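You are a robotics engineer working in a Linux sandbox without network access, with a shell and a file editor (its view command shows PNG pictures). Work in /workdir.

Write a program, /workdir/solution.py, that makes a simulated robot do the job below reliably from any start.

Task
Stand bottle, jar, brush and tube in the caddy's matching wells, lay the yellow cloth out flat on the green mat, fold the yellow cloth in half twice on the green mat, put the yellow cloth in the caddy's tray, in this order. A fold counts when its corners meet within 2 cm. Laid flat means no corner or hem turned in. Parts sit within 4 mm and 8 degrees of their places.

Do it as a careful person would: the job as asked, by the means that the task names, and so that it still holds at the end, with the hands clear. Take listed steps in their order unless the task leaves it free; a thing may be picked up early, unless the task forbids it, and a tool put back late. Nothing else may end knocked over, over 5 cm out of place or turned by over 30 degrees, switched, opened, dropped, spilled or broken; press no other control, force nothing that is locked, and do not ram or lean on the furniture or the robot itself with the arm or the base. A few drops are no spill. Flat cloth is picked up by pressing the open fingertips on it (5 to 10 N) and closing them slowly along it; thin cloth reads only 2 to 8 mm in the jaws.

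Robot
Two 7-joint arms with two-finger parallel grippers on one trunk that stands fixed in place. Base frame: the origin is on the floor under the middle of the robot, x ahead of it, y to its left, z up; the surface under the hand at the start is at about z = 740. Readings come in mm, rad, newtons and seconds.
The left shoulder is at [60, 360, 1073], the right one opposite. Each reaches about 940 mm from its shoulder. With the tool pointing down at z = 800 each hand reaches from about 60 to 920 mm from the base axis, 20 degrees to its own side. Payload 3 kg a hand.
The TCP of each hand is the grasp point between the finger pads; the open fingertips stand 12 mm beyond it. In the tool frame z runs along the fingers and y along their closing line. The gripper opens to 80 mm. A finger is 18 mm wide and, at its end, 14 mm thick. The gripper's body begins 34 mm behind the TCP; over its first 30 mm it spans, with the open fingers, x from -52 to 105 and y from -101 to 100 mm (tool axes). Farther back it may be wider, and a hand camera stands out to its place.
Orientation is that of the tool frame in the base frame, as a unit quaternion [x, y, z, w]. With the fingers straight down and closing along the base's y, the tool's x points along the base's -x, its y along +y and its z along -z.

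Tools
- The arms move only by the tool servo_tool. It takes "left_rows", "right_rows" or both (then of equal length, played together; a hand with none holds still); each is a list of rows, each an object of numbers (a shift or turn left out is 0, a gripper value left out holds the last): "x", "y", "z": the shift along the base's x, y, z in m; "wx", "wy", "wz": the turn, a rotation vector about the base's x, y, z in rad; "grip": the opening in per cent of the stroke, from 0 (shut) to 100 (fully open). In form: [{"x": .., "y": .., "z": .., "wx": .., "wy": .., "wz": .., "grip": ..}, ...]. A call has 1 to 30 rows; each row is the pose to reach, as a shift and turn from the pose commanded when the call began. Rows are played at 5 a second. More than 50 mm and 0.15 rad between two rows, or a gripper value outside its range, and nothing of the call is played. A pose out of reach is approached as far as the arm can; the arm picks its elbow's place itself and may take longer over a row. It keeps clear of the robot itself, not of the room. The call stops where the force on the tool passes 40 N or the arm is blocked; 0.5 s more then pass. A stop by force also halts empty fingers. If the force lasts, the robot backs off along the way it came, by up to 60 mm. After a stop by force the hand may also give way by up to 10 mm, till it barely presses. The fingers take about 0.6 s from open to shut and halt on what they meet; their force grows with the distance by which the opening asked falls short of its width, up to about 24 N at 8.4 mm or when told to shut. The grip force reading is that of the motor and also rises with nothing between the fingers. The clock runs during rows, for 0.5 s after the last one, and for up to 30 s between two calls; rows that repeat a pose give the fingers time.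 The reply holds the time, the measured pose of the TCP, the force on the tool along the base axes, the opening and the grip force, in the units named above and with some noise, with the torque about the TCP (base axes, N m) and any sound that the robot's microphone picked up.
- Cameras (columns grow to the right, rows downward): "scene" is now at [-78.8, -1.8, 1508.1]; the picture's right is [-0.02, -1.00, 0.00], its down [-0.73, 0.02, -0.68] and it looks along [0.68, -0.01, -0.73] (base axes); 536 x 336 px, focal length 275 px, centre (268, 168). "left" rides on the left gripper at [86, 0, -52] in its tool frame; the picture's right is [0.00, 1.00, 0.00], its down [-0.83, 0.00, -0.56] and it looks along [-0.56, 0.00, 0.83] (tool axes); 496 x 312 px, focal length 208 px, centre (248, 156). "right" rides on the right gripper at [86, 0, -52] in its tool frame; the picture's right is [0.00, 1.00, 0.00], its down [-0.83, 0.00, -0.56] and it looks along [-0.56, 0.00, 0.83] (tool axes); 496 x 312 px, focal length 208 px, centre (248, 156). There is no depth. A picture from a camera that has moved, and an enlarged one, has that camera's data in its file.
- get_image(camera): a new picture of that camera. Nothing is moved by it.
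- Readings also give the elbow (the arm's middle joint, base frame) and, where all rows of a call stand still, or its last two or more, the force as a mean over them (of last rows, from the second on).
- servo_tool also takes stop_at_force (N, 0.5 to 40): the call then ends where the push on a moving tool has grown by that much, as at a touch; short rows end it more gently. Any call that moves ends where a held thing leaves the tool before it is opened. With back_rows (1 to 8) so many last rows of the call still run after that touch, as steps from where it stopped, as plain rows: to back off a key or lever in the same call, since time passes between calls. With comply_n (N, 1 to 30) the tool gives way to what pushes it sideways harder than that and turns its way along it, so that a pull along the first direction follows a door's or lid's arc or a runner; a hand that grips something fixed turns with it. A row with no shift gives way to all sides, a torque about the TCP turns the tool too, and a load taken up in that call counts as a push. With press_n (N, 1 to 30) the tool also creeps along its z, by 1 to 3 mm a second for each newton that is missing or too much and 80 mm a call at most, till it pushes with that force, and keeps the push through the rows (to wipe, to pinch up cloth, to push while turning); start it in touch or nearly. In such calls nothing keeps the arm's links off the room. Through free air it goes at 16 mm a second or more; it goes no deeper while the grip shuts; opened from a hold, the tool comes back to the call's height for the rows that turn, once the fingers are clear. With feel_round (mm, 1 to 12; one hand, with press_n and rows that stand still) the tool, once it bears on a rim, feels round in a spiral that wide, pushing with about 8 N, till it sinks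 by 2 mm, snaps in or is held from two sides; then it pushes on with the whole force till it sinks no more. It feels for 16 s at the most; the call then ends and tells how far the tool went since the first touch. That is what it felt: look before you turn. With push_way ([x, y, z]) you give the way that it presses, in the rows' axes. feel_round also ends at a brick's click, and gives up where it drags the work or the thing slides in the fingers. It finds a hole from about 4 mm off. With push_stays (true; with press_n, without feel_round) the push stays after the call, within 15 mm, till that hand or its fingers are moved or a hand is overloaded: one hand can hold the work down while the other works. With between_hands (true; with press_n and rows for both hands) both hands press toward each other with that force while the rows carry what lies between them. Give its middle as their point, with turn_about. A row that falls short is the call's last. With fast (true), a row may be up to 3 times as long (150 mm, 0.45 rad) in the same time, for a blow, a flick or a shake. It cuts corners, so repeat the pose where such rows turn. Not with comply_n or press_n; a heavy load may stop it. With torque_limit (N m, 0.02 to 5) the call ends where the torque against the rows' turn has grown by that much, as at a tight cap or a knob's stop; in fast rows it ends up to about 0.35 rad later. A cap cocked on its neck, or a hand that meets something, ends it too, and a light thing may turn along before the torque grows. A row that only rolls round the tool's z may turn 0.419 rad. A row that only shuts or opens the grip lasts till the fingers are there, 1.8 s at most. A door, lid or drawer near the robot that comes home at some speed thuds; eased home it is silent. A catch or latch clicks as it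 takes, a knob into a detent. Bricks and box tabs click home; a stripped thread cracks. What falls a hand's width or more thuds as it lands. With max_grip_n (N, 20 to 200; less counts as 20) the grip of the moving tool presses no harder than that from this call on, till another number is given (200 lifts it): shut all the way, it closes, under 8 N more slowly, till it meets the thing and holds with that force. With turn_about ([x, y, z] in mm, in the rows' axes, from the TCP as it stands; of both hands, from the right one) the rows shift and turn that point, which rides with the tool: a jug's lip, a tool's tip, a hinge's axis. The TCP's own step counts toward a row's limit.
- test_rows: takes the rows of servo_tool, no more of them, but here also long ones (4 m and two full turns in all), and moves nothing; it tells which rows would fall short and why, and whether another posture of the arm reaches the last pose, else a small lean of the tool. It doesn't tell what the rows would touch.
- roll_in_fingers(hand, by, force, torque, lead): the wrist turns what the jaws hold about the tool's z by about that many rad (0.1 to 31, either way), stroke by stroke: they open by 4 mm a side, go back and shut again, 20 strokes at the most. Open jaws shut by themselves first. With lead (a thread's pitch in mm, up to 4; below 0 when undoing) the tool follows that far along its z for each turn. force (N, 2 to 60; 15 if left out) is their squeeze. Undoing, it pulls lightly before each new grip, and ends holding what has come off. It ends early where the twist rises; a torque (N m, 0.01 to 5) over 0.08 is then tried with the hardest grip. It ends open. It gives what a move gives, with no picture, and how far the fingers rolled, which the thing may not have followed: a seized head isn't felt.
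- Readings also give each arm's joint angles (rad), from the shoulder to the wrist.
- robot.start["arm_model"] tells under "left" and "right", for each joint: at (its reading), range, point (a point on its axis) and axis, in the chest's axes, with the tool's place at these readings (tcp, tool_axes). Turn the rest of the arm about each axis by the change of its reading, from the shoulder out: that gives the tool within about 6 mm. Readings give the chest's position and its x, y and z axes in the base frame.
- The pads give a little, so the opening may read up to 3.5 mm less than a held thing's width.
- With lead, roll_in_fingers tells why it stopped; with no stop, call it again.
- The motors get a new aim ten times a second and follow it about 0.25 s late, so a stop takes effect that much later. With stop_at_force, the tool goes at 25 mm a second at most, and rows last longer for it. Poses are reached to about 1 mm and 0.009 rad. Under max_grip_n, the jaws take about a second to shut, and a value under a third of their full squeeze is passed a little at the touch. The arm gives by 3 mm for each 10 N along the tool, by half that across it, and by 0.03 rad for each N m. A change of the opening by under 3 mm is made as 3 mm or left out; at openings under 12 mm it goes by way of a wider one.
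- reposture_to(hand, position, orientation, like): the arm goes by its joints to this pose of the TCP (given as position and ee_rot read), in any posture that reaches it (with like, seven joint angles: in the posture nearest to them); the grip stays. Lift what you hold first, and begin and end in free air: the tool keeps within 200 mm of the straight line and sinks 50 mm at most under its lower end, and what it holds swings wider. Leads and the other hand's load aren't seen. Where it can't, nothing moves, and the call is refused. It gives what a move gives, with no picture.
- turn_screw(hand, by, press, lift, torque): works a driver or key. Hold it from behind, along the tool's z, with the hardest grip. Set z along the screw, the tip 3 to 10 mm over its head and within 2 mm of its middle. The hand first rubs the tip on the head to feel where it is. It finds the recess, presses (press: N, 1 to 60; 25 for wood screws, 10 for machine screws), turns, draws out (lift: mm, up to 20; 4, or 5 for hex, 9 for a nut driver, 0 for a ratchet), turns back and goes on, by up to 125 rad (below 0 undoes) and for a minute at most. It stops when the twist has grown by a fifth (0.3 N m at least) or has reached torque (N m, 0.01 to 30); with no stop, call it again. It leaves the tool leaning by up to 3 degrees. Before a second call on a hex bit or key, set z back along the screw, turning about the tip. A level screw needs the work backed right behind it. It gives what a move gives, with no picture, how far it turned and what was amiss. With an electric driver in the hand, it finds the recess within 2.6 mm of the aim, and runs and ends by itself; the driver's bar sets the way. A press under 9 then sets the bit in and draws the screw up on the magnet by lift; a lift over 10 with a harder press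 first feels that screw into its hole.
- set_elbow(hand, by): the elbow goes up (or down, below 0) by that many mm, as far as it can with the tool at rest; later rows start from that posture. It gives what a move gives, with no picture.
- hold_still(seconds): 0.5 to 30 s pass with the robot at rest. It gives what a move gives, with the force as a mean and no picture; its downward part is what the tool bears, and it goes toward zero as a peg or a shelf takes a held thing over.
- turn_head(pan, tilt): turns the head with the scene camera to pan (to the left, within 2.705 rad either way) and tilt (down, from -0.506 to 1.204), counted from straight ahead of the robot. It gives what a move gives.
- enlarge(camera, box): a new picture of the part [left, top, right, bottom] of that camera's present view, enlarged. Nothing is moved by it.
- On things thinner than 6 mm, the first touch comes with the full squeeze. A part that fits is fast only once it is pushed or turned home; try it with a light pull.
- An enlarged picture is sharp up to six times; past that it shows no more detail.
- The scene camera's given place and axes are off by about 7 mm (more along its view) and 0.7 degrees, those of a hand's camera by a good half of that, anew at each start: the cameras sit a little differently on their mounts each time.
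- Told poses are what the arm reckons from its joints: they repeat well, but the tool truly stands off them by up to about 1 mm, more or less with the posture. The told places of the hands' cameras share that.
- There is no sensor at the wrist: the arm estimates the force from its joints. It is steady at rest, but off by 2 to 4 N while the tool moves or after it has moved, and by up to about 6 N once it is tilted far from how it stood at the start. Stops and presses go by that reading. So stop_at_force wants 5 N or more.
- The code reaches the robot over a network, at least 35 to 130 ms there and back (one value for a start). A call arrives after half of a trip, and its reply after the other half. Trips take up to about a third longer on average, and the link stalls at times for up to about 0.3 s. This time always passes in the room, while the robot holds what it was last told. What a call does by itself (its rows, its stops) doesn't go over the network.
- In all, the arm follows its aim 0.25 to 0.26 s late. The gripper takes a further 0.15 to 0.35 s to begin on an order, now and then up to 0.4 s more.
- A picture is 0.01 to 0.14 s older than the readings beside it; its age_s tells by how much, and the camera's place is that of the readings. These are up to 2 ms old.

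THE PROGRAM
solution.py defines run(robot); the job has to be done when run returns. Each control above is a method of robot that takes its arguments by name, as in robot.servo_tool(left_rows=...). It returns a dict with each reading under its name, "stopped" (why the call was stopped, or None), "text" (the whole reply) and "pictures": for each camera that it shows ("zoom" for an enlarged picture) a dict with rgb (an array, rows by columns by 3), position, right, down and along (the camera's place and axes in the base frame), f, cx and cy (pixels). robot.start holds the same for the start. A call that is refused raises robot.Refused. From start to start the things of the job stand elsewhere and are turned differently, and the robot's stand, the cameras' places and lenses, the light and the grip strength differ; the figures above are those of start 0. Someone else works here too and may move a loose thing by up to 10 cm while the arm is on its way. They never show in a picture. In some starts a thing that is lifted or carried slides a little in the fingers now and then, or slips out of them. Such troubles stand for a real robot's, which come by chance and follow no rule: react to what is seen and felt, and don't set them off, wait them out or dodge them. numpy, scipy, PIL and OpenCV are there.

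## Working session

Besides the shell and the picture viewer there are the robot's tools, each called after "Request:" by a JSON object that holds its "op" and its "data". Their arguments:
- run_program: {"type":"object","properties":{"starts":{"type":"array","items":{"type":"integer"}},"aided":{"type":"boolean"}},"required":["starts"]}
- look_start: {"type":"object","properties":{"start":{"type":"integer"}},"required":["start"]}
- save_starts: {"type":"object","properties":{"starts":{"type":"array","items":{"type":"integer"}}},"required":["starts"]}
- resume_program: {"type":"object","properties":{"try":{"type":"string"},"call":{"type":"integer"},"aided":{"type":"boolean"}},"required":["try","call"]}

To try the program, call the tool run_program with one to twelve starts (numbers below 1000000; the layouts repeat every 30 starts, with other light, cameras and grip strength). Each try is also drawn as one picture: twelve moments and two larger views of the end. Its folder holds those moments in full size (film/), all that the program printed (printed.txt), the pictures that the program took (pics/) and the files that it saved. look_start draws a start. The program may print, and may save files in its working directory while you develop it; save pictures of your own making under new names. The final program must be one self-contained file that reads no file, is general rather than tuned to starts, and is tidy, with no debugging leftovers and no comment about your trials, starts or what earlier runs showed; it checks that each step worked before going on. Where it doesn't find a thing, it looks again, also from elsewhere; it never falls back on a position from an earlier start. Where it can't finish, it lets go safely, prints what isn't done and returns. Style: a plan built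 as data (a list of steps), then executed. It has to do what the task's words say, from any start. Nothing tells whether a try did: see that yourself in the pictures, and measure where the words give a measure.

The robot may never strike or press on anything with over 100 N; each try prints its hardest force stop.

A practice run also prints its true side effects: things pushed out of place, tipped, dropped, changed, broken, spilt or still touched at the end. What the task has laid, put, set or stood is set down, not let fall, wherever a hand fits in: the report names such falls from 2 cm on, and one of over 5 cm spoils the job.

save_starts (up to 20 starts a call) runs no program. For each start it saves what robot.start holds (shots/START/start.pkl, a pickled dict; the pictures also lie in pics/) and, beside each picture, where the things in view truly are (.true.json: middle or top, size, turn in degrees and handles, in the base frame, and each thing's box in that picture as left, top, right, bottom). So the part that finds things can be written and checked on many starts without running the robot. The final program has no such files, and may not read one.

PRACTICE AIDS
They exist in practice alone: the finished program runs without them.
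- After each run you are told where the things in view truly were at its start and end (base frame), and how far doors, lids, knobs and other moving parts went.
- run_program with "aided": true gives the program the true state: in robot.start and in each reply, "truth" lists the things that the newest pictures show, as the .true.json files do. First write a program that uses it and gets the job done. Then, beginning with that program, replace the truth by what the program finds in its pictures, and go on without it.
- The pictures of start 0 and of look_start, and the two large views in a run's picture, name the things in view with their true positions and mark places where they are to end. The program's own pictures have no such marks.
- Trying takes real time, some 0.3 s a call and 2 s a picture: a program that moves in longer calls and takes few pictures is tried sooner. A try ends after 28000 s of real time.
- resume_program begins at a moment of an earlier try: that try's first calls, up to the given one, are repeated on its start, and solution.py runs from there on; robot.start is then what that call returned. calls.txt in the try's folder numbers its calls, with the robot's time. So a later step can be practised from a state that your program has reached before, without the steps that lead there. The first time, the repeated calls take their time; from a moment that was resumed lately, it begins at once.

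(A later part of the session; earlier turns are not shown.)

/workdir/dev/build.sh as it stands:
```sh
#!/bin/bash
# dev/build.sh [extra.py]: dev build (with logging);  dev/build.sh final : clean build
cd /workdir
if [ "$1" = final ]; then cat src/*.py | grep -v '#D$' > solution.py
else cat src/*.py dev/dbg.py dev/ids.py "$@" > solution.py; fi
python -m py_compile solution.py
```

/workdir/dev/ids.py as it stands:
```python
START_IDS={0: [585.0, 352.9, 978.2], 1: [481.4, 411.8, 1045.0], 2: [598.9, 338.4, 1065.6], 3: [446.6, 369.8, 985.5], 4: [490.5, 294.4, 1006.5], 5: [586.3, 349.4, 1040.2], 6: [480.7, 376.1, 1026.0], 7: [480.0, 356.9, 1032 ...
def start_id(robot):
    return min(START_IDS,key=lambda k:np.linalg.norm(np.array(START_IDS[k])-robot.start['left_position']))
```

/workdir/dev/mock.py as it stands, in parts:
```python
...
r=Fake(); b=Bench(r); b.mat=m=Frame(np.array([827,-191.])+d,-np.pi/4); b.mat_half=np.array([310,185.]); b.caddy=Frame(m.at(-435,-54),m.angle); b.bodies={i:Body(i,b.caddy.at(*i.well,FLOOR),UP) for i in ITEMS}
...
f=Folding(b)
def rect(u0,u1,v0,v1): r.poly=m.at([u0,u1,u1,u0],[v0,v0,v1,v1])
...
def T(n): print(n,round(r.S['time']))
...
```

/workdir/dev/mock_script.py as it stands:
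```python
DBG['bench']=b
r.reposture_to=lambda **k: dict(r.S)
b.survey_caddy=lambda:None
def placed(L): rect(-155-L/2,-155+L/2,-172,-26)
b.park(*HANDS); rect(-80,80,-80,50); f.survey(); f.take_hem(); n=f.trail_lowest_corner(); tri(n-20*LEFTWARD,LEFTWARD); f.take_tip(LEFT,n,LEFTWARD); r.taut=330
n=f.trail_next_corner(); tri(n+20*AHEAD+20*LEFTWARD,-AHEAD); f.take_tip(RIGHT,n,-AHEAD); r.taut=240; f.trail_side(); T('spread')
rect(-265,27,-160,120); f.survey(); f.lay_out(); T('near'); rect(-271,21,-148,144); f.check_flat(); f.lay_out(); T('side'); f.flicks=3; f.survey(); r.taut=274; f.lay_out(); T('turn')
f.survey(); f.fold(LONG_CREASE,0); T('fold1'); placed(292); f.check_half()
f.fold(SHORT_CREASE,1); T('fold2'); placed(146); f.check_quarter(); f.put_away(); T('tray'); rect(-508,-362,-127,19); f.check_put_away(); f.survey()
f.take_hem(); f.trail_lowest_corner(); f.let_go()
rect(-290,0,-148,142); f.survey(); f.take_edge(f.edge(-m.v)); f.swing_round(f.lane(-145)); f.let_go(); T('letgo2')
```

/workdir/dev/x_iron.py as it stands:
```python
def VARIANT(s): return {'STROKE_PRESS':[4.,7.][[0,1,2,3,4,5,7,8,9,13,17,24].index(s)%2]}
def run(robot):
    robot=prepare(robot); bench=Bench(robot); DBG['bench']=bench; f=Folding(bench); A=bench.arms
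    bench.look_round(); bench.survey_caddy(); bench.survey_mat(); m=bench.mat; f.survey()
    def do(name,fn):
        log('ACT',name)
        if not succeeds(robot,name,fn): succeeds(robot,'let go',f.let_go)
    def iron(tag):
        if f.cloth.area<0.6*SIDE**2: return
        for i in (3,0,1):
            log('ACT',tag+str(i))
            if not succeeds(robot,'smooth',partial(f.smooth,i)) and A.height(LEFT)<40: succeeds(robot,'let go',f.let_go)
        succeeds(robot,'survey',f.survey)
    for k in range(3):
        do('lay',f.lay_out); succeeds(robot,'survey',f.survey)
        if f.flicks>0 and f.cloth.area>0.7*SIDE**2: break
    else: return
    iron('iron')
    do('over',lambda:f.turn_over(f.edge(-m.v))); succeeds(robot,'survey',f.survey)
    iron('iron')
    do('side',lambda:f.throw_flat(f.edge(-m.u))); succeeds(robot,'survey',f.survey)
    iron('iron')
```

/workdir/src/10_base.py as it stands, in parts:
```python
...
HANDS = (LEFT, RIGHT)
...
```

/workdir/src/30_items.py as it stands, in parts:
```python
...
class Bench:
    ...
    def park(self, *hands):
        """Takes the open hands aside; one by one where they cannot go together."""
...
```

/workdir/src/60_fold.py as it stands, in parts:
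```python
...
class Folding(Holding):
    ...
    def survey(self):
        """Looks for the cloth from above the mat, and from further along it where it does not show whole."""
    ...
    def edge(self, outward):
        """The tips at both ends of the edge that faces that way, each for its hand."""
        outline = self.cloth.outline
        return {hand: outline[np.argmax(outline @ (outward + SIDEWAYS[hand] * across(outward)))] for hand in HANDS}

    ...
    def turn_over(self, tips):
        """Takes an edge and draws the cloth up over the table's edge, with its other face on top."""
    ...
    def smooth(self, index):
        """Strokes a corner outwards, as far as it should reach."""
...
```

```bash
cd /workdir && cat src/10_base.py
```

```text
"""Stands four things in a caddy's wells, then spreads a cloth on a mat, folds it twice and lays it in the tray.

Lengths are in mm and angles in rad, in the base frame. A pose is (x, y, z, lean x, lean y, yaw): the fingers
point down, are turned by the yaw (0: closing along y, camera towards the robot) and then lean that way.
"""
from contextlib import suppress
from dataclasses import dataclass, replace
from functools import cached_property, partial
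from itertools import islice, product
from typing import Callable

import cv2
import numpy as np
from scipy import ndimage, optimize
from scipy.spatial.transform import Rotation

LEFT, RIGHT = "left", "right"
HANDS = (LEFT, RIGHT)
OTHER = {LEFT: RIGHT, RIGHT: LEFT}
UP = np.array([0.0, 0.0, 1.0])
TABLE = 740.0
FINGERTIP = 12.0
STROKE = 80.0
SHOULDER = {LEFT: np.array([60.0, 360.0, 1073.0]), RIGHT: np.array([60.0, -360.0, 1073.0])}
PARKING = {LEFT: (450.0, 400.0, 1050.0), RIGHT: (480.0, -450.0, 1050.0)}
YAW_RANGE = {LEFT: (-3.45, 1.9), RIGHT: (-1.9, 3.45)}
FINGERS_DOWN = Rotation.from_quat([0, 1, 0, 0])


class Setback(Exception):
    """A step went otherwise than meant; it may be tried again."""


# ---------------------------------------------------------------- geometry

def unit(vector):
    return np.asarray(vector, float) / (np.linalg.norm(vector, axis=-1, keepdims=True) + 1e-9)


def heading(vector):
    return float(np.arctan2(vector[1], vector[0]))


def towards(angle):
    return np.array([np.cos(angle), np.sin(angle), 0.0])


def wrapped(angle):
    return (angle + np.pi) % (2 * np.pi) - np.pi


def level(point, z):
    return np.array([point[0], point[1], z], float)


def apart(a, b):
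    """The distance of two points as seen from above."""
    return float(np.hypot(a[0] - b[0], a[1] - b[1]))


def pose(point, yaw, lean=0.0, lean_heading=0.0):
    return np.r_[point, lean * towards(lean_heading)[:2], yaw]


def shifted(p, shift):
    return np.r_[p[:3] + shift, p[3:]]


def rotation(p):
    return Rotation.from_rotvec([p[4], -p[3], 0]) * Rotation.from_euler("z", p[5]) * FINGERS_DOWN


def bearing(hand, point):
    return heading(np.asarray(point)[:2] - SHOULDER[hand][:2])


def within_reach(hand, p, spare=19.0):
    """The wrist lies 207 mm behind the TCP and 88 mm to its side, at most 719 mm from the shoulder."""
    axis = rotation(p).apply(UP)
    arm = p[:3] - 207 * axis - SHOULDER[hand]
    along = arm @ axis
    return np.hypot(np.linalg.norm(arm - along * axis) - 88, along) < 719 - spare


def reaching(hand, p):
    """The pose, with the fingers leant away from the shoulder as little as the arm needs to get there."""
    for lean in np.arange(0, 1.2, 0.03):
        leant = p + pose(np.zeros(3), 0.0, lean, bearing(hand, p))
        if within_reach(hand, leant):
            return leant
    raise Setback(f"a place is beyond the reach of the {hand} hand")


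def yaw_choices(hand, point, yaw, period=2 * np.pi):
    """The turns that equal the yaw up to the period and that the wrist can make at this point."""
    low, high = bearing(hand, point) + np.array(YAW_RANGE[hand])
    return [y for y in yaw + period * np.arange(-5, 6) if low <= y <= high]


@dataclass
class Frame:
    """A level frame: u runs along its heading, v to the left of that, heights count from the table."""
    origin: np.ndarray
    angle: float

    @property
    def u(self):
        return towards(self.angle)

    @property
    def v(self):
        return towards(self.angle + np.pi / 2)

    def at(self, u, v, height=0.0):
        u, v, height = (np.asarray(a, float)[..., None] for a in (u, v, height))
        return level(self.origin, TABLE) + u * self.u + v * self.v + height * UP

    def local(self, point):
        offset = np.asarray(point)[..., :2] - self.origin[:2]
        return np.stack([offset @ self.u[:2], offset @ self.v[:2]], -1)


# ---------------------------------------------------------------- arms

class Arms:
    """Moves the hands along paths of poses and keeps the newest readings."""

    def __init__(self, robot):
        self.robot = robot
        self.readings = robot.start
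        self.yaw = {hand: 0.0 for hand in HANDS}
        self.grip_limit = 200

    def position(self, hand):
        return np.array(self.readings[f"{hand}_position"], float)

    def rotation(self, hand):
        return Rotation.from_quat(self.readings[f"{hand}_ee_rot"])

    def width(self, hand):
        return self.readings[f"{hand}_gripper_width"]

    def squeeze(self, hand):
        return self.readings[f"{hand}_grip_force"]

    def force(self, hand):
        return np.array(self.readings[f"{hand}_wrist_force"], float)

    def height(self, hand):
        return self.position(hand)[2] - TABLE

    def span(self):
        return apart(*map(self.position, HANDS))

    def holds(self, hand):
        return self.width(hand) > 0.7 and self.squeeze(hand) > 2

    def pose(self, hand):
        axis = self.rotation(hand).apply(UP)
        p = pose(self.position(hand), 0.0, np.arccos(np.clip(-axis[2], -1, 1)), heading(axis))
        upright = Rotation.from_rotvec([-p[4], p[3], 0]) * self.rotation(hand) * FINGERS_DOWN.inv()
        p[5] = self.yaw[hand] + wrapped(upright.as_rotvec()[2] - self.yaw[hand])
        return p

    def play(self, rows, **options):
        """One call of servo_tool; gives the reason of a stop, or None."""
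        self.readings = self.robot.servo_tool(**{f"{hand}_rows": r for hand, r in rows.items()}, **options)
        trace(self, rows, options)  #D
        return self.readings["stopped"]

    def jaws(self, openings, **options):
        """Goes through the openings (mm; one or a list for each hand) without moving the arms."""
        return self.play({hand: [{"grip": float(100 * w / STROKE)} for w in np.atleast_1d(widths)]
                          for hand, widths in openings.items()}, **options)

    def rest(self, seconds):
        self.readings = self.robot.hold_still(seconds=seconds)

    def is_twisted(self, hand):
        """Whether the upper arm or the forearm has rolled far from the plain posture."""
        angles = self.readings[f"{hand}_joint angles"]
        return abs(angles[2]) > 0.45 or abs(angles[4]) > 1.5

    def reposture(self, hand, p):
        """Takes an arm to a pose by its joints, in the plain posture if there is one. Only in free air."""
        plain = [bearing(hand, p), 0.0, 0.0, 2.1, 0.0, 1.0, float(bearing(hand, p) - p[5])]
        with suppress(self.robot.Refused):
            self.readings = self.robot.reposture_to(hand=hand, position=p[:3].tolist(),
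                                                    orientation=rotation(p).as_quat().tolist(), like=plain)
            self.yaw[hand] = p[5]
        log(" unwound", hand, self.readings["time"], np.array(self.readings[f"{hand}_joint angles"]))  #D

    def unwind(self, hand):
        if self.is_twisted(hand):
            self.reposture(hand, self.pose(hand))

    def move(self, paths, step=45.0, gently=False, dwell=0, opening=None, may_stop=False, **options):
        """Leads each hand through its poses, by at most step mm a row. Gives the reason of a stop, or None."""
        ways = {hand: np.vstack([self.pose(hand), np.atleast_2d(path)]) for hand, path in paths.items()}
        costs = np.max([[self._rows_needed(a, b, step) for a, b in zip(way, way[1:])] for way in ways.values()], 0)
        marks = np.r_[0, np.cumsum(costs)]
        count = int(np.ceil(marks[-1])) + (3 if gently else 0)
        speeds = np.minimum(np.minimum(np.arange(count) + 1, count - np.arange(count)), 4 if gently else 1)
        times = marks[-1] * np.r_[0, np.cumsum(speeds) / speeds.sum(), [1] * dwell]
        samples = {hand: np.stack([np.interp(times, marks, column) for column in way.T], 1)
                   for hand, way in ways.items()}
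        return self.follow(samples, opening, may_stop, **options)

    def follow(self, samples, opening=None, may_stop=False, **options):
        """Plays one row for each pose but the first, which is where the hand stands."""
        for first in range(0, max(map(len, samples.values())) - 1, 30):
            parts = {hand: np.array(poses[first:first + 31]) for hand, poses in samples.items()}
            stop = self.play({hand: [self._row(poses[0], p, (opening or {}).get(hand)) for p in poses[1:]]
                              for hand, poses in parts.items()}, **options)
            for hand, poses in parts.items():
                self._follow_yaw(hand, poses)
            if stop and may_stop:
                return stop
            if stop or not all(self._is_at(hand, poses[-1]) for hand, poses in parts.items()):
                raise Setback(stop or "an arm fell short of its aim")
        return None

    def shift(self, hands, shift, **options):
        return self.move({hand: shifted(self.pose(hand), shift) for hand in hands}, **options)

    def _is_at(self, hand, p):
        turn = (self.rotation(hand) * rotation(p).inv()).magnitude()
        return np.linalg.norm(self.position(hand) - p[:3]) < 12 and turn < 0.1

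    def _follow_yaw(self, hand, poses):
        misfits = [np.linalg.norm(p[:3] - self.position(hand))
                   + 300 * (self.rotation(hand) * rotation(p).inv()).magnitude() for p in poses]
        self.yaw[hand] = poses[int(np.argmin(misfits)), 5]

    @staticmethod
    def _rows_needed(a, b, step):
        turn = 20 * max((rotation(p + (b - a) / 20) * rotation(p).inv()).magnitude() for p in (a, (a + b) / 2, b))
        return max(np.linalg.norm(b[:3] - a[:3]) / step, turn / 0.14, 1e-3)

    @staticmethod
    def _row(start, p, opening):
        change = np.r_[(p[:3] - start[:3]) / 1000, (rotation(p) * rotation(start).inv()).as_rotvec()]
        row = dict(zip(("x", "y", "z", "wx", "wy", "wz"), map(float, change)))
        if opening is not None:
            row["grip"] = float(100 * opening / STROKE)
        return row


# ---------------------------------------------------------------- pictures

class View:
    """A picture with its camera."""

    def __init__(self, picture, shift=0.0, white=None):
        self.rgb = np.asarray(picture["rgb"], np.float32)
        self.white = self._brightest_tone() if white is None else white
        self.position = np.array(picture["position"], float) + shift
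        self.axes = np.array([picture["right"], picture["down"], picture["along"]], float)
        self.focal = picture["f"]
        self.centre = np.array([picture["cx"], picture["cy"]], float)
        self.hidden = np.zeros(self.rgb.shape[:2], np.float32)

    def _brightest_tone(self):
        light = self.rgb.sum(2)
        low, high = np.percentile(light, [85, 97])
        return np.median(self.rgb[(light >= low) & (light <= high)], 0)

    @cached_property
    def tones(self):
        """Logarithms, against white, of each pixel's lightness, of red over green and of blue over green."""
        r, g, b = np.moveaxis(np.log((cv2.GaussianBlur(self.rgb, (0, 0), 0.6) + 6) / (self.white + 6)), -1, 0)
        return np.dstack([(r + g + b) / 3, r - g, b - g]).astype(np.float32)

    def likeness(self, tone):
        """How well each pixel fits a tone, from 0 to 1."""
        shaded, lit, spread = np.array(tone, np.float32)
        offset, way = (self.tones - shaded) / spread, (lit - shaded) / spread
        nearest = np.clip(offset @ way / (way @ way), 0, 1)[..., None] * way
        return np.exp(-0.5 * ((offset - nearest) ** 2).sum(2))

    def project(self, points):
        seen = (np.asarray(points, float) - self.position) @ self.axes.T
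        return self.centre + self.focal * seen[..., :2] / np.maximum(seen[..., 2:], 1.0)

    def rays(self, pixels):
        slopes = (np.asarray(pixels, float) - self.centre) / self.focal
        return np.concatenate([slopes, np.ones_like(slopes[..., :1])], -1) @ self.axes

    def on_level(self, pixels, z):
        rays = self.rays(pixels)
        return self.position + rays * (z - self.position[2]) / rays[..., 2:]

    def sample(self, image, points, outside=0.0):
        """The image's values where a grid of points shows in it."""
        pixels = (self.project(points) - 0.5).astype(np.float32)
        return cv2.remap(image, pixels[..., 0], pixels[..., 1], cv2.INTER_LINEAR, borderValue=(outside,) * 4)

    def hide(self, points):
        """Marks what lies behind the hull of the points as not shown."""
        if ((points - self.position) @ self.axes[2]).min() > 20:
            cv2.fillConvexPoly(self.hidden, cv2.convexHull(self.project(points).astype(np.int32)), 1.0)

    def shows(self, points):
        return self.sample(self.hidden, points, outside=1.0) < 0.01


class Grid:
    """A square raster in a level frame, for pictures that are redrawn as seen from straight above."""

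    def __init__(self, frame, half, cell):
        self.frame, self.cell = frame, cell
        self.steps = np.arange(-half, half + cell / 2, cell)

    def points(self, height):
        return self.frame.at(*np.meshgrid(self.steps, self.steps), height)

    def place(self, column_row, height=0.0):
        u, v = np.moveaxis(self.steps[0] + self.cell * np.asarray(column_row, float), -1, 0)
        return self.frame.at(u, v, height)


class Cameras:
    """Takes pictures, and corrects each hand camera's place by where it sees the finger pads."""

    PADS_APART = 94.0
    PADS_MIDDLE = np.array([-2.6, 0.2, 3.6])

    def __init__(self, arms):
        self.arms = arms
        self.error = {hand: np.zeros(3) for hand in HANDS}
        self.white = {}

    def look(self, camera, around=None):
        """A picture; enlarged to the given points, if there are any."""
        shift = self.arms.rotation(camera).apply(self.error[camera]) if camera in HANDS else 0.0
        view = View(self.arms.robot.get_image(camera=camera)["pictures"][camera], shift, self.white.get(camera))
        if around is not None:
            pixels, size = view.project(around), view.rgb.shape[1::-1]
            box = np.r_[np.clip(pixels.min(0), 0, np.subtract(size, 20)), np.clip(pixels.max(0), 20, size)]
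            reply = self.arms.robot.enlarge(camera=camera, box=[int(b) for b in box])
            view = View(reply["pictures"]["zoom"], shift, view.white)
        for hand in HANDS:
            self._hide_fingers(view, hand)
        keep(self.arms, camera, view)  #D
        return view

    def calibrate(self, hand):
        """The jaws have to be open, before a ground that is lighter than the pads, with the table in view."""
        self.error[hand] = np.zeros(3)
        self.white.pop(hand, None)
        view = self.look(hand)
        light = cv2.GaussianBlur(view.rgb.max(2), (0, 0), 0.7)
        middles, areas = [], []
        for left, right in ((95, 200), (296, 400)):
            part = light[190:305, left:right]
            dark = ndimage.binary_opening(part < 1.3 * np.percentile(part, 5) + 22, np.ones((3, 3)))
            rows, columns = np.nonzero(largest_patch(dark))
            middles.append([columns.mean() + left + 0.5, rows.mean() + 190.5])
            areas.append(len(rows))
        rays = view.rays(middles)
        seen = view.position + rays.mean(0) * self.PADS_APART / np.linalg.norm(rays[0] - rays[1])
        error = self.PADS_MIDDLE - self.arms.rotation(hand).inv().apply(seen - self.arms.position(hand))
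        shapes = np.array(areas) / (middles[1][0] - middles[0][0]) ** 2
        log("error", hand, error, shapes * 1000)  #D
        if np.linalg.norm(error) > 22 or shapes.min() < 0.034 or shapes.max() > 0.05:
            raise Setback(f"the {hand} camera does not show the finger pads clearly")
        self.error[hand], self.white[hand] = error, view.white

    def _hide_fingers(self, view, hand):
        gap = self.arms.width(hand) / 2
        for side in (-1, 1):
            tip = [(x, side * (gap + y), FINGERTIP + 2) for x in (-11, 11) for y in (-2, 17)]
            root = [(x, side * (gap + y), -30) for x in (-20, 24) for y in (-2, 40)]
            view.hide(self.arms.position(hand) + self.arms.rotation(hand).apply(tip + root))


def largest_patch(mask):
    labels, count = ndimage.label(mask)
    return labels == 1 + np.argmax(np.bincount(labels.ravel(), minlength=2)[1:]) if count else mask
```

```bash
cd /workdir && cat dev/dbg.py dev/sum.py dev/mock.py dev/vc.py
```

```text
import pickle, os, sys
LOG=open('log.txt','w'); SHOTS=[]; DBG={'truth':None,'n':0}
def log(*a): print(*[np.round(x,1).tolist() if isinstance(x,np.ndarray) else round(float(x),2) if isinstance(x,(float,np.floating)) else x for x in a],file=LOG,flush=True)
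CALLS=open('trace.txt','w')
def trace(arms,rows,options):
    R=arms.readings
    print(R['time'],len(next(iter(rows.values()))),options or '',*[f"{h[0]} {R[h+'_position']} F{R[h+'_wrist_force']} w{R[h+'_gripper_width']} g{R[h+'_grip_force']}" for h in rows],R['stopped'] or '',file=CALLS,flush=True)
    if R['stopped']: log('STOP',R['time'],R['stopped'][:90])
    elif 'short' in R['text']: log('TEXT',R['time'],[l for l in R['text'].splitlines() if 'short' in l][0][:250])
def keep(arms,camera,view):
    DBG['n']+=1; os.makedirs('views',exist_ok=True)
    pickle.dump(dict(rgb=view.rgb.astype(np.uint8),hidden=view.hidden>0,position=view.position,right=view.axes[0],down=view.axes[1],along=view.axes[2],f=view.focal,cx=view.centre[0],cy=view.centre[1],white=view.white,cam=camera,truth=DBG['truth'],
        state={k:v for k,v in arms.readings.items() if k not in('pictures','text','arm_model')}),open('views/%03d.pkl'%DBG['n'],'wb'))
class Spy:
    def __init__(s,r): s._r=r; s.start=r.start; s.Refused=r.Refused; DBG['truth']=r.start.get('truth')
    def __getattr__(s,k):
        f=getattr(s._r,k)
        def g(**a):
            rep=f(**a)
            if k in('get_image','enlarge'): DBG['truth']=rep.get('truth')
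            return rep
        return g
def true(name):
    t=_true(name)
    return t if t is None or 'cloth' in name or 'tray' in name else {k:t[k] for k in('centre','tilt','yaw')}
def _true(name):
    for t in DBG['truth'] or []:
        if name in t['name']: return t
def true_cloth(mat,tag=''):
    t=true('yellow cloth')
    if t: c=np.array(t['own_corners']); log('  TRUE',tag,'#%d'%DBG['n'],np.c_[mat.local(c),c[:,2]-740].round().astype(int).tolist(),t['lies_open'],t['top_z']-740); return c
def save(name,im): cv2.imwrite(name+'.png',np.clip(im,0,255).astype(np.uint8)[...,::-1] if im.ndim==3 else np.clip(im,0,255).astype(np.uint8))
import traceback
def meet(tc):
    d=np.linalg.norm(tc[:,None]-tc[None],axis=2); return np.sort([d[i,j] for i in range(4) for j in range(i)]).round()
def shape(f):
    m=f.bench.mat; t=true('yellow cloth'); tc=np.array(t['own_corners']) if t else None
    try: c=f.cloth.quadrilateral()
    except Setback: log(' shape none',round(f.cloth.area/100)); return
    c=np.roll(c,-np.argmin(c@(m.u+m.v)),0)
    off=np.linalg.norm(c[:,None,:2]-tc[None,:,:2],axis=2).min(1) if t else np.zeros(0)
    log(' shape',m.local(c).round(),'sides',np.linalg.norm(c-np.roll(c,-1,0),axis=1).round(),'stray',round(f.cloth.strays(c)),'gaps',f.cloth.gaps(c).round(),'trueoff',off.round(),'meet',meet(tc) if t else [],'area',round(f.cloth.area/100))
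def setback(name,e):
    log('SETBACK',DBG['bench'].arms.readings['time'],name[:22],':',str(e)[:70],[fr.name for fr in traceback.extract_tb(sys.exc_info()[2])][1:4])
def done(name,arms): log('DONE',arms.readings['time'],name)
def prepare(robot):
    DBG['sid']=start_id(robot); globals().update(VARIANT(DBG['sid'])); log('VARIANT',DBG['sid'],VARIANT(DBG['sid'])); return Spy(robot)
def trimmed(plan,bench,folding):
    DBG['bench']=bench
    return [s for s in plan if (ITEMS_TOO or 'well' not in s.name) and (CLOTH_TOO or 'cloth' not in s.name)]
def swing_test(f,samples):
    if not SWING or DBG.get('swung'): return
    DBG['swung']=1; f.arms.follow({h:p[:3] for h,p in samples.items()},fast=True); log('SWING t0',f.arms.readings['time'])
    for k in range(10):
        r=f.arms.robot.get_image(camera='scene'); t=true('yellow cloth')
        if t: c=np.array(t['own_corners']); c=c[np.argsort(c[:,2])[:2]]; log('SWING',r.get('time'),f.bench.mat.local(c)[:,1].round(),(c[:,2]-740).round())
    f.arms.move({h:p[0] for h,p in samples.items()},step=15,gently=True); f.arms.rest(3.0)
SWING=False; ITEMS_TOO=True; CLOTH_TOO=True
def VARIANT(s): return {}
def shake_test(f,lane,span): pass
SKIP=()
def trimmed(plan,bench,folding):
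    DBG['bench']=bench
    for s in plan:
        if any(s.name.startswith(k) if k[-1]!='$' else s.name==k[:-1] for k in SKIP):
            def once(s=s,act=s.act): s.act=act
            s.act=once
    return [s for s in plan if (ITEMS_TOO or 'well' not in s.name) and (CLOTH_TOO or 'cloth' not in s.name)]
FROM=None; TRIES=1
def trimmed(plan,bench,folding):
    DBG['bench']=bench
    if FROM:
        i=[s.name for s in plan].index(FROM); rest=[replace(s,tries=TRIES,builds_on_last=False) for s in plan[i:-1]]
        return [plan[0],plan[5]]+rest
    return [s for s in plan if (ITEMS_TOO or 'well' not in s.name) and (CLOTH_TOO or 'cloth' not in s.name)]
def close_ups(f,hand,k):
    c=f.corners(f.cloth)[k]; f.cameras.look(hand,circle(c,45)); true_cloth(f.bench.mat,'closeup')
LOOPS=0
_trimmed=trimmed
def trimmed(plan,bench,folding):
    p=_trimmed(plan,bench,folding)
    return p+[replace(s) for k in range(LOOPS) for s in plan[5:10]]
# dev/sum.py RUN [starts]: one line per attempt
import sys,re,glob,ast
run=sys.argv[1]
dirs=[f'/workdir/runs/{run}_start{s}' for s in sys.argv[2:]] or sorted(glob.glob(f'/workdir/runs/{run}_*'),key=lambda d:int(re.findall(r'start(\d+)',d)[0]))
N=lambda t:re.sub(r'\.0\b','',t).replace(', ',',')
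SHORT={'lay the cloth out flat':'flat','fold the cloth in half again':'FOLD2','fold the cloth in half':'FOLD1','put the cloth':'TRAY'}
for d in dirs:
    print('==',d.split('_',1)[1]); o=[]; last=''
    for l in open(d+'/log.txt'):
        w=l.split()
        if l.startswith(' pinch'): o.append(w[1][0].upper()+('%.1f'%float(w[-3]) if w[-1]=='OK' else 'x')+('!' if w[-1]=='OK' and float(w[-2])<12 else ''))
        elif l.startswith(' stretch'): o.append('s%.0f'%float(w[2]))
        elif l.startswith('HANG'): o.append(N(w[1]+''.join(w[2:])))
        elif l.startswith('ACT'): o.append(w[1].upper())
        elif l.startswith('STOP') and '40 N' in l: o.append('**40N@'+w[1])
        elif 'TRUE survey' in l or 'TRUE intray' in l: o.append('o'+w[-2]+w[2]) if not(o and o[-1].startswith('o'+w[-2])) else 0
        elif l.startswith(' shape ['):
            g=dict(re.findall(r'(sides|stray|gaps|trueoff|meet|area) (\[.*?\]|\d+)',N(l))); a=int(g['area']); m=ast.literal_eval(g['meet']) or [0]*6
            if a>700: o.append(f"st{g['stray']} g{g['gaps']} t{g['trueoff']} a{a}")
            elif m[1]<70 and m[2]>200: o.append(N(f"m{m[:2]} {g['sides']} st{g['stray']} g{g['gaps']}"))
            elif m[5]<90 and a>150: o.append(N(f"m{m} {g['sides']} st{g['stray']} g{g['gaps']}"))
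        elif l.startswith('SETBACK'):
            why=l.split(' : ')[1].strip().replace("'",'')
            if re.search(r'\[check_',why) and not o: continue
            if not [x for x in o if not x.startswith('o')] and why==last: o=[]; continue
            last=why
            if 'stand the' in l: o=[]; continue
            print('  ',*o,'|',round(float(w[1])),'' if re.search(r'\[check_',why) else N(why)[:100]); o=[]
        elif l.startswith('DONE') and 'stand the' in l: o=[]
        elif l.startswith('DONE') and 'find' not in l: print('  ',*o,'| DONE',round(float(w[1])),next((v for k,v in SHORT.items() if k in l),' '.join(w[4:5]))); o=[]
    if o: print('  ',*o)
# smoke test of the motion code with a kinematic stand-in: python dev/mock.py [dx dy]
import sys,os,pickle; os.makedirs('/workdir/tmp/mock',exist_ok=True); os.chdir('/workdir/tmp/mock')
exec(open('/workdir/solution.py').read())
def keep(*a): pass
DBG['sid']=0
class Fake:
    class Refused(Exception): pass
    def __init__(s):
        s.start=pickle.load(open('/workdir/shots/0/start.pkl','rb')); s.S={k:v for k,v in s.start.items() if k not in('pictures','arm_model')}; s.S.update(stopped=None,text=''); s.poly=None; s.least=1e9; s.taut=240
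    def servo_tool(s,left_rows=None,right_rows=None,**o):
        n=0; P={}
        for h,rows in ((LEFT,left_rows),(RIGHT,right_rows)):
            if not rows: continue
            assert 1<=len(rows)<=30 and n in(0,len(rows)); n=len(rows); k=3 if o.get('fast') else 1
            A=np.array([[0]*6]+[[r.get(c,0) for c in('x','y','z','wx','wy','wz')] for r in rows],float)
            assert np.linalg.norm(np.diff(A[:,:3],axis=0),axis=1).max()<=.05*k,'row too long'
            R=Rotation.from_rotvec(A[:,3:]); assert (R[1:]*R[:-1].inv()).magnitude().max()<=.15*k,'row turns too far'
            s.S[h+'_position']=list(np.array(s.S[h+'_position'])+1000*A[-1,:3]); s.S[h+'_ee_rot']=list((R[-1]*Rotation.from_quat(s.S[h+'_ee_rot'])).as_quat())
            if o.get('press_n'): s.S[h+'_position'][2]=754
            g=[r['grip'] for r in rows if 'grip' in r]
            if g: assert 0<=min(g) and max(g)<=100; s.S[h+'_gripper_width']=max(g[-1]*.8,2.2); s.S[h+'_grip_force']=24*(g[-1]==0)
        if o.get('stop_at_force')==6 and right_rows and abs(right_rows[-1].get('z',0))<1e-6:
            d=np.subtract(s.S['right_position'],s.S['left_position']); s.S['right_position']=list(s.S['left_position']+unit(d)*s.taut); return dict(s.S,stopped='force')
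        s.S['time']+=n*.2+.5; return dict(s.S)
    def hold_still(s,seconds): s.S['time']+=seconds; return dict(s.S)
    def pic(s,camera):
        if camera=='scene': p=dict(s.start['pictures']['scene'])
        else:
            R=Rotation.from_quat(s.S[camera+'_ee_rot']); p=dict(position=s.S[camera+'_position']+R.apply([86,0,-52]),right=R.apply([0,1,0]),down=R.apply([-.829,0,-.559]),along=R.apply([-.559,0,.829]),f=208,cx=248,cy=156,rgb=np.zeros((312,496,3)))
        v=View(p,0,np.ones(3)); px=np.stack(np.meshgrid(np.arange(v.rgb.shape[1]),np.arange(v.rgb.shape[0])),-1)+.5; X=v.on_level(px,742)[...,:2]
        im=np.full(v.rgb.shape,200,np.uint8); inside=v.rays(px)[...,2]<0
        for a,b in zip(s.poly,np.roll(s.poly,-1,0)): inside&=(b[0]-a[0])*(X[...,1]-a[1])-(b[1]-a[1])*(X[...,0]-a[0])>0
        im[inside]=(210,170,30); p['rgb']=im; return p
    def get_image(s,camera): return dict(s.S,pictures={camera:s.pic(camera)})
    def enlarge(s,camera,box): return dict(s.S,pictures={'zoom':s.pic(camera)})
d=np.array([*map(float,sys.argv[1:3])] or [0,0])
r=Fake(); b=Bench(r); b.mat=m=Frame(np.array([827,-191.])+d,-np.pi/4); b.mat_half=np.array([310,185.]); b.caddy=Frame(m.at(-435,-54),m.angle); b.bodies={i:Body(i,b.caddy.at(*i.well,FLOOR),UP) for i in ITEMS}
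b.cameras.white={c:np.full(3,200.) for c in('scene',LEFT,RIGHT)}
f=Folding(b)
def rect(u0,u1,v0,v1): r.poly=m.at([u0,u1,u1,u0],[v0,v0,v1,v1])
def tri(tip,d): r.poly=np.array([tip,tip-150*d+140*across(d),tip-150*d-140*across(d)])
_f=Arms.follow
def follow(s,samples,*a,**k):
    P={h:samples[h] if h in samples else [s.pose(h)]*len(next(iter(samples.values()))) for h in HANDS}
    g=min(gap_between({LEFT:l,RIGHT:q}) for l,q in zip(P[LEFT],P[RIGHT])); room=min(b.room(np.vstack(hand_points(p,s.width(h)))) for h in samples for p in samples[h])
    far=[h for h in samples for p in samples[h] if not within_reach(h,p,3) or p[5] not in yaw_choices(h,p,p[5])]
    if g<10 or room<6 or far: print('  !',[x.name for x in __import__('traceback').extract_stack()[1:-1]],'gap',round(g),'room',round(room),far[:1])
    return _f(s,samples,*a,**k)
Arms.follow=follow
def T(n): print(n,round(r.S['time']))
exec(open('/workdir/dev/mock_script.py').read())
# dev/vc.py RUN cols size start:n,n ...  views cropped to the cloth, true corners marked
import sys; sys.path.insert(0,'/workdir/dev')
from off import *
run,cols,w=sys.argv[1],int(sys.argv[2]),int(sys.argv[3]); ims=[]
for a in sys.argv[4:]:
    s,ns=a.split(':')
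    for n in ns.split(','):
        v=load(glob.glob(f'/workdir/runs/{run}_start{s}')[0]+'/views/%03d.pkl'%int(n)); t=true(v,'yellow cloth')
        y=largest_patch(ndimage.binary_dilation((v.tones[...,1]-v.tones[...,2]>.6)&(v.tones[...,1]<.55),iterations=2)); r,c=np.nonzero(y)
        if len(r)==0: r,c=np.array([0,300]),np.array([0,480])
        m=np.array([c.min()+c.max(),r.min()+r.max()])/2; k=w/(1.12*max(np.ptp(r),np.ptp(c))+8)
        im=np.ascontiguousarray(np.clip(cv2.warpAffine(v.rgb,np.array([[k,0,w/2-k*m[0]],[0,k,w/2-k*m[1]]],float),(w,w),flags=cv2.INTER_CUBIC),0,255).astype(np.uint8))
        if t:
            for p in v.project(np.array(t['own_corners'])): cv2.circle(im,tuple(int(x) for x in (p-.5-m)*k+w/2),3,(255,0,0),-1)
        cv2.putText(im,f"{s} #{n}",(4,16),0,.5,(255,0,255),2); ims.append(im)
tile(ims,cols)
```

```bash
cd /workdir && cp dev/mock_script.py dev/mock_script_full.py && cat > dev/mock_script.py <<'EOF'
DBG['bench']=b
r.reposture_to=lambda **k: dict(r.S)
b.survey_caddy=lambda:None
b.park(*HANDS); rect(-271,21,-148,144); f.survey()
for i in (3,0,1,2):
    try: f.smooth(i); T('smooth%d'%i)
    except Setback as e: print(i,e)
f.survey(); f.turn_over(f.edge(-m.v)); T('over'); rect(-276,16,-190,100); f.survey()
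for i in (3,0,1,2):
    try: f.smooth(i); T('smooth%d'%i)
    except Setback as e: print(i,e)
print(open('log.txt').read())
EOF
dev/build.sh dev/x_iron.py && time python dev/mock.py && python dev/mock.py 0 70 | grep -v '^ '
```

```text
smooth3 16
smooth0 27
smooth1 39
2 a part of the cloth lies out of reach
over 67
3 a part of the cloth lies out of reach
smooth0 85
smooth1 96
2 a part of the cloth lies out of reach
 shape [[-271.0, -148.0], [21.0, -148.0], [21.0, 142.0], [-271.0, 142.0]] sides [291.0, 291.0, 291.0, 291.0] stray 1 gaps [2.0, 2.0, 2.0, 2.0] trueoff [] meet [] area 851
 stroke left [-214.1, 85.9] [-271.2, 143.9] pin [-115.8, -13.8] [0.0, 0.0, -1.1] [0.0, 0.0, 1.6]
  stroked ([-271.0, 144.0], np.float64(14.0), [0.0, 0.0, 0.0]) ([-116.0, -14.0], np.float64(14.0), [0.0, 0.0, 0.0])
 stroke right [-214.1, -91.6] [-271.2, -149.5] pin [-180.4, 95.4] [0.0, 0.0, 0.6] [0.1, -0.0, -2.5]
  stroked ([-271.0, -150.0], np.float64(14.0), [0.0, 0.0, 0.0]) ([-180.0, 95.0], np.float64(14.0), [0.0, 0.0, 0.0])
 stroke right [-35.8, -91.6] [21.4, -149.5] pin [-134.1, 8.1] [0.0, 0.0, 1.6] [0.2, -0.1, -1.6]
  stroked ([21.0, -150.0], np.float64(14.0), [0.0, 0.0, 0.0]) ([-134.0, 8.0], np.float64(14.0), [0.0, 0.0, 0.0])
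 shape [[-271.0, -148.0], [21.0, -148.0], [21.0, 142.0], [-271.0, 142.0]] sides [291.0, 291.0, 291.0, 291.0] stray 1 gaps [2.0, 2.0, 2.0, 2.0] trueoff [] meet [] area 851
 pinch left 54.5 [-249.2, -126.3] 40.0 lean 0.12 z 14.0 w 2.2 24 OK
 pinch right 54.5 [-0.7, -126.3] 40.0 lean 0.12 z 14.0 w 2.2 24 OK
STOP 57.6 force
 stretch 57.6 240.0
 shape [[-276.0, -190.0], [16.0, -190.0], [16.0, 99.0], [-276.0, 99.0]] sides [291.0, 288.0, 291.0, 288.0] stray 1 gaps [2.0, 2.0, 1.0, 1.0] trueoff [] meet [] area 845
 stroke right [-219.1, -132.9] [-267.9, -184.5] pin [-189.4, 54.7] [0.0, 0.0, 0.6] [0.0, 0.0, -2.5]
  stroked ([-268.0, -185.0], np.float64(14.0), [0.0, 0.0, 0.0]) ([-189.0, 55.0], np.float64(14.0), [0.0, 0.0, 0.0])
 stroke right [-40.9, -132.9] [7.8, -184.5] pin [-137.0, -31.1] [0.0, 0.0, 1.5] [0.1, -0.1, -1.6]
  stroked ([8.0, -185.0], np.float64(14.0), [0.0, 0.0, 0.0]) ([-137.0, -31.0], np.float64(14.0), [0.0, 0.0, 0.0])

smooth3 16
smooth0 27
smooth1 39
2 a part of the cloth lies out of reach
over 66
3 a part of the cloth lies out of reach
smooth0 85
smooth1 95
2 a part of the cloth lies out of reach
STOP 57.2 force

real	0m14.549s
user	0m13.977s
sys	0m0.664s
```

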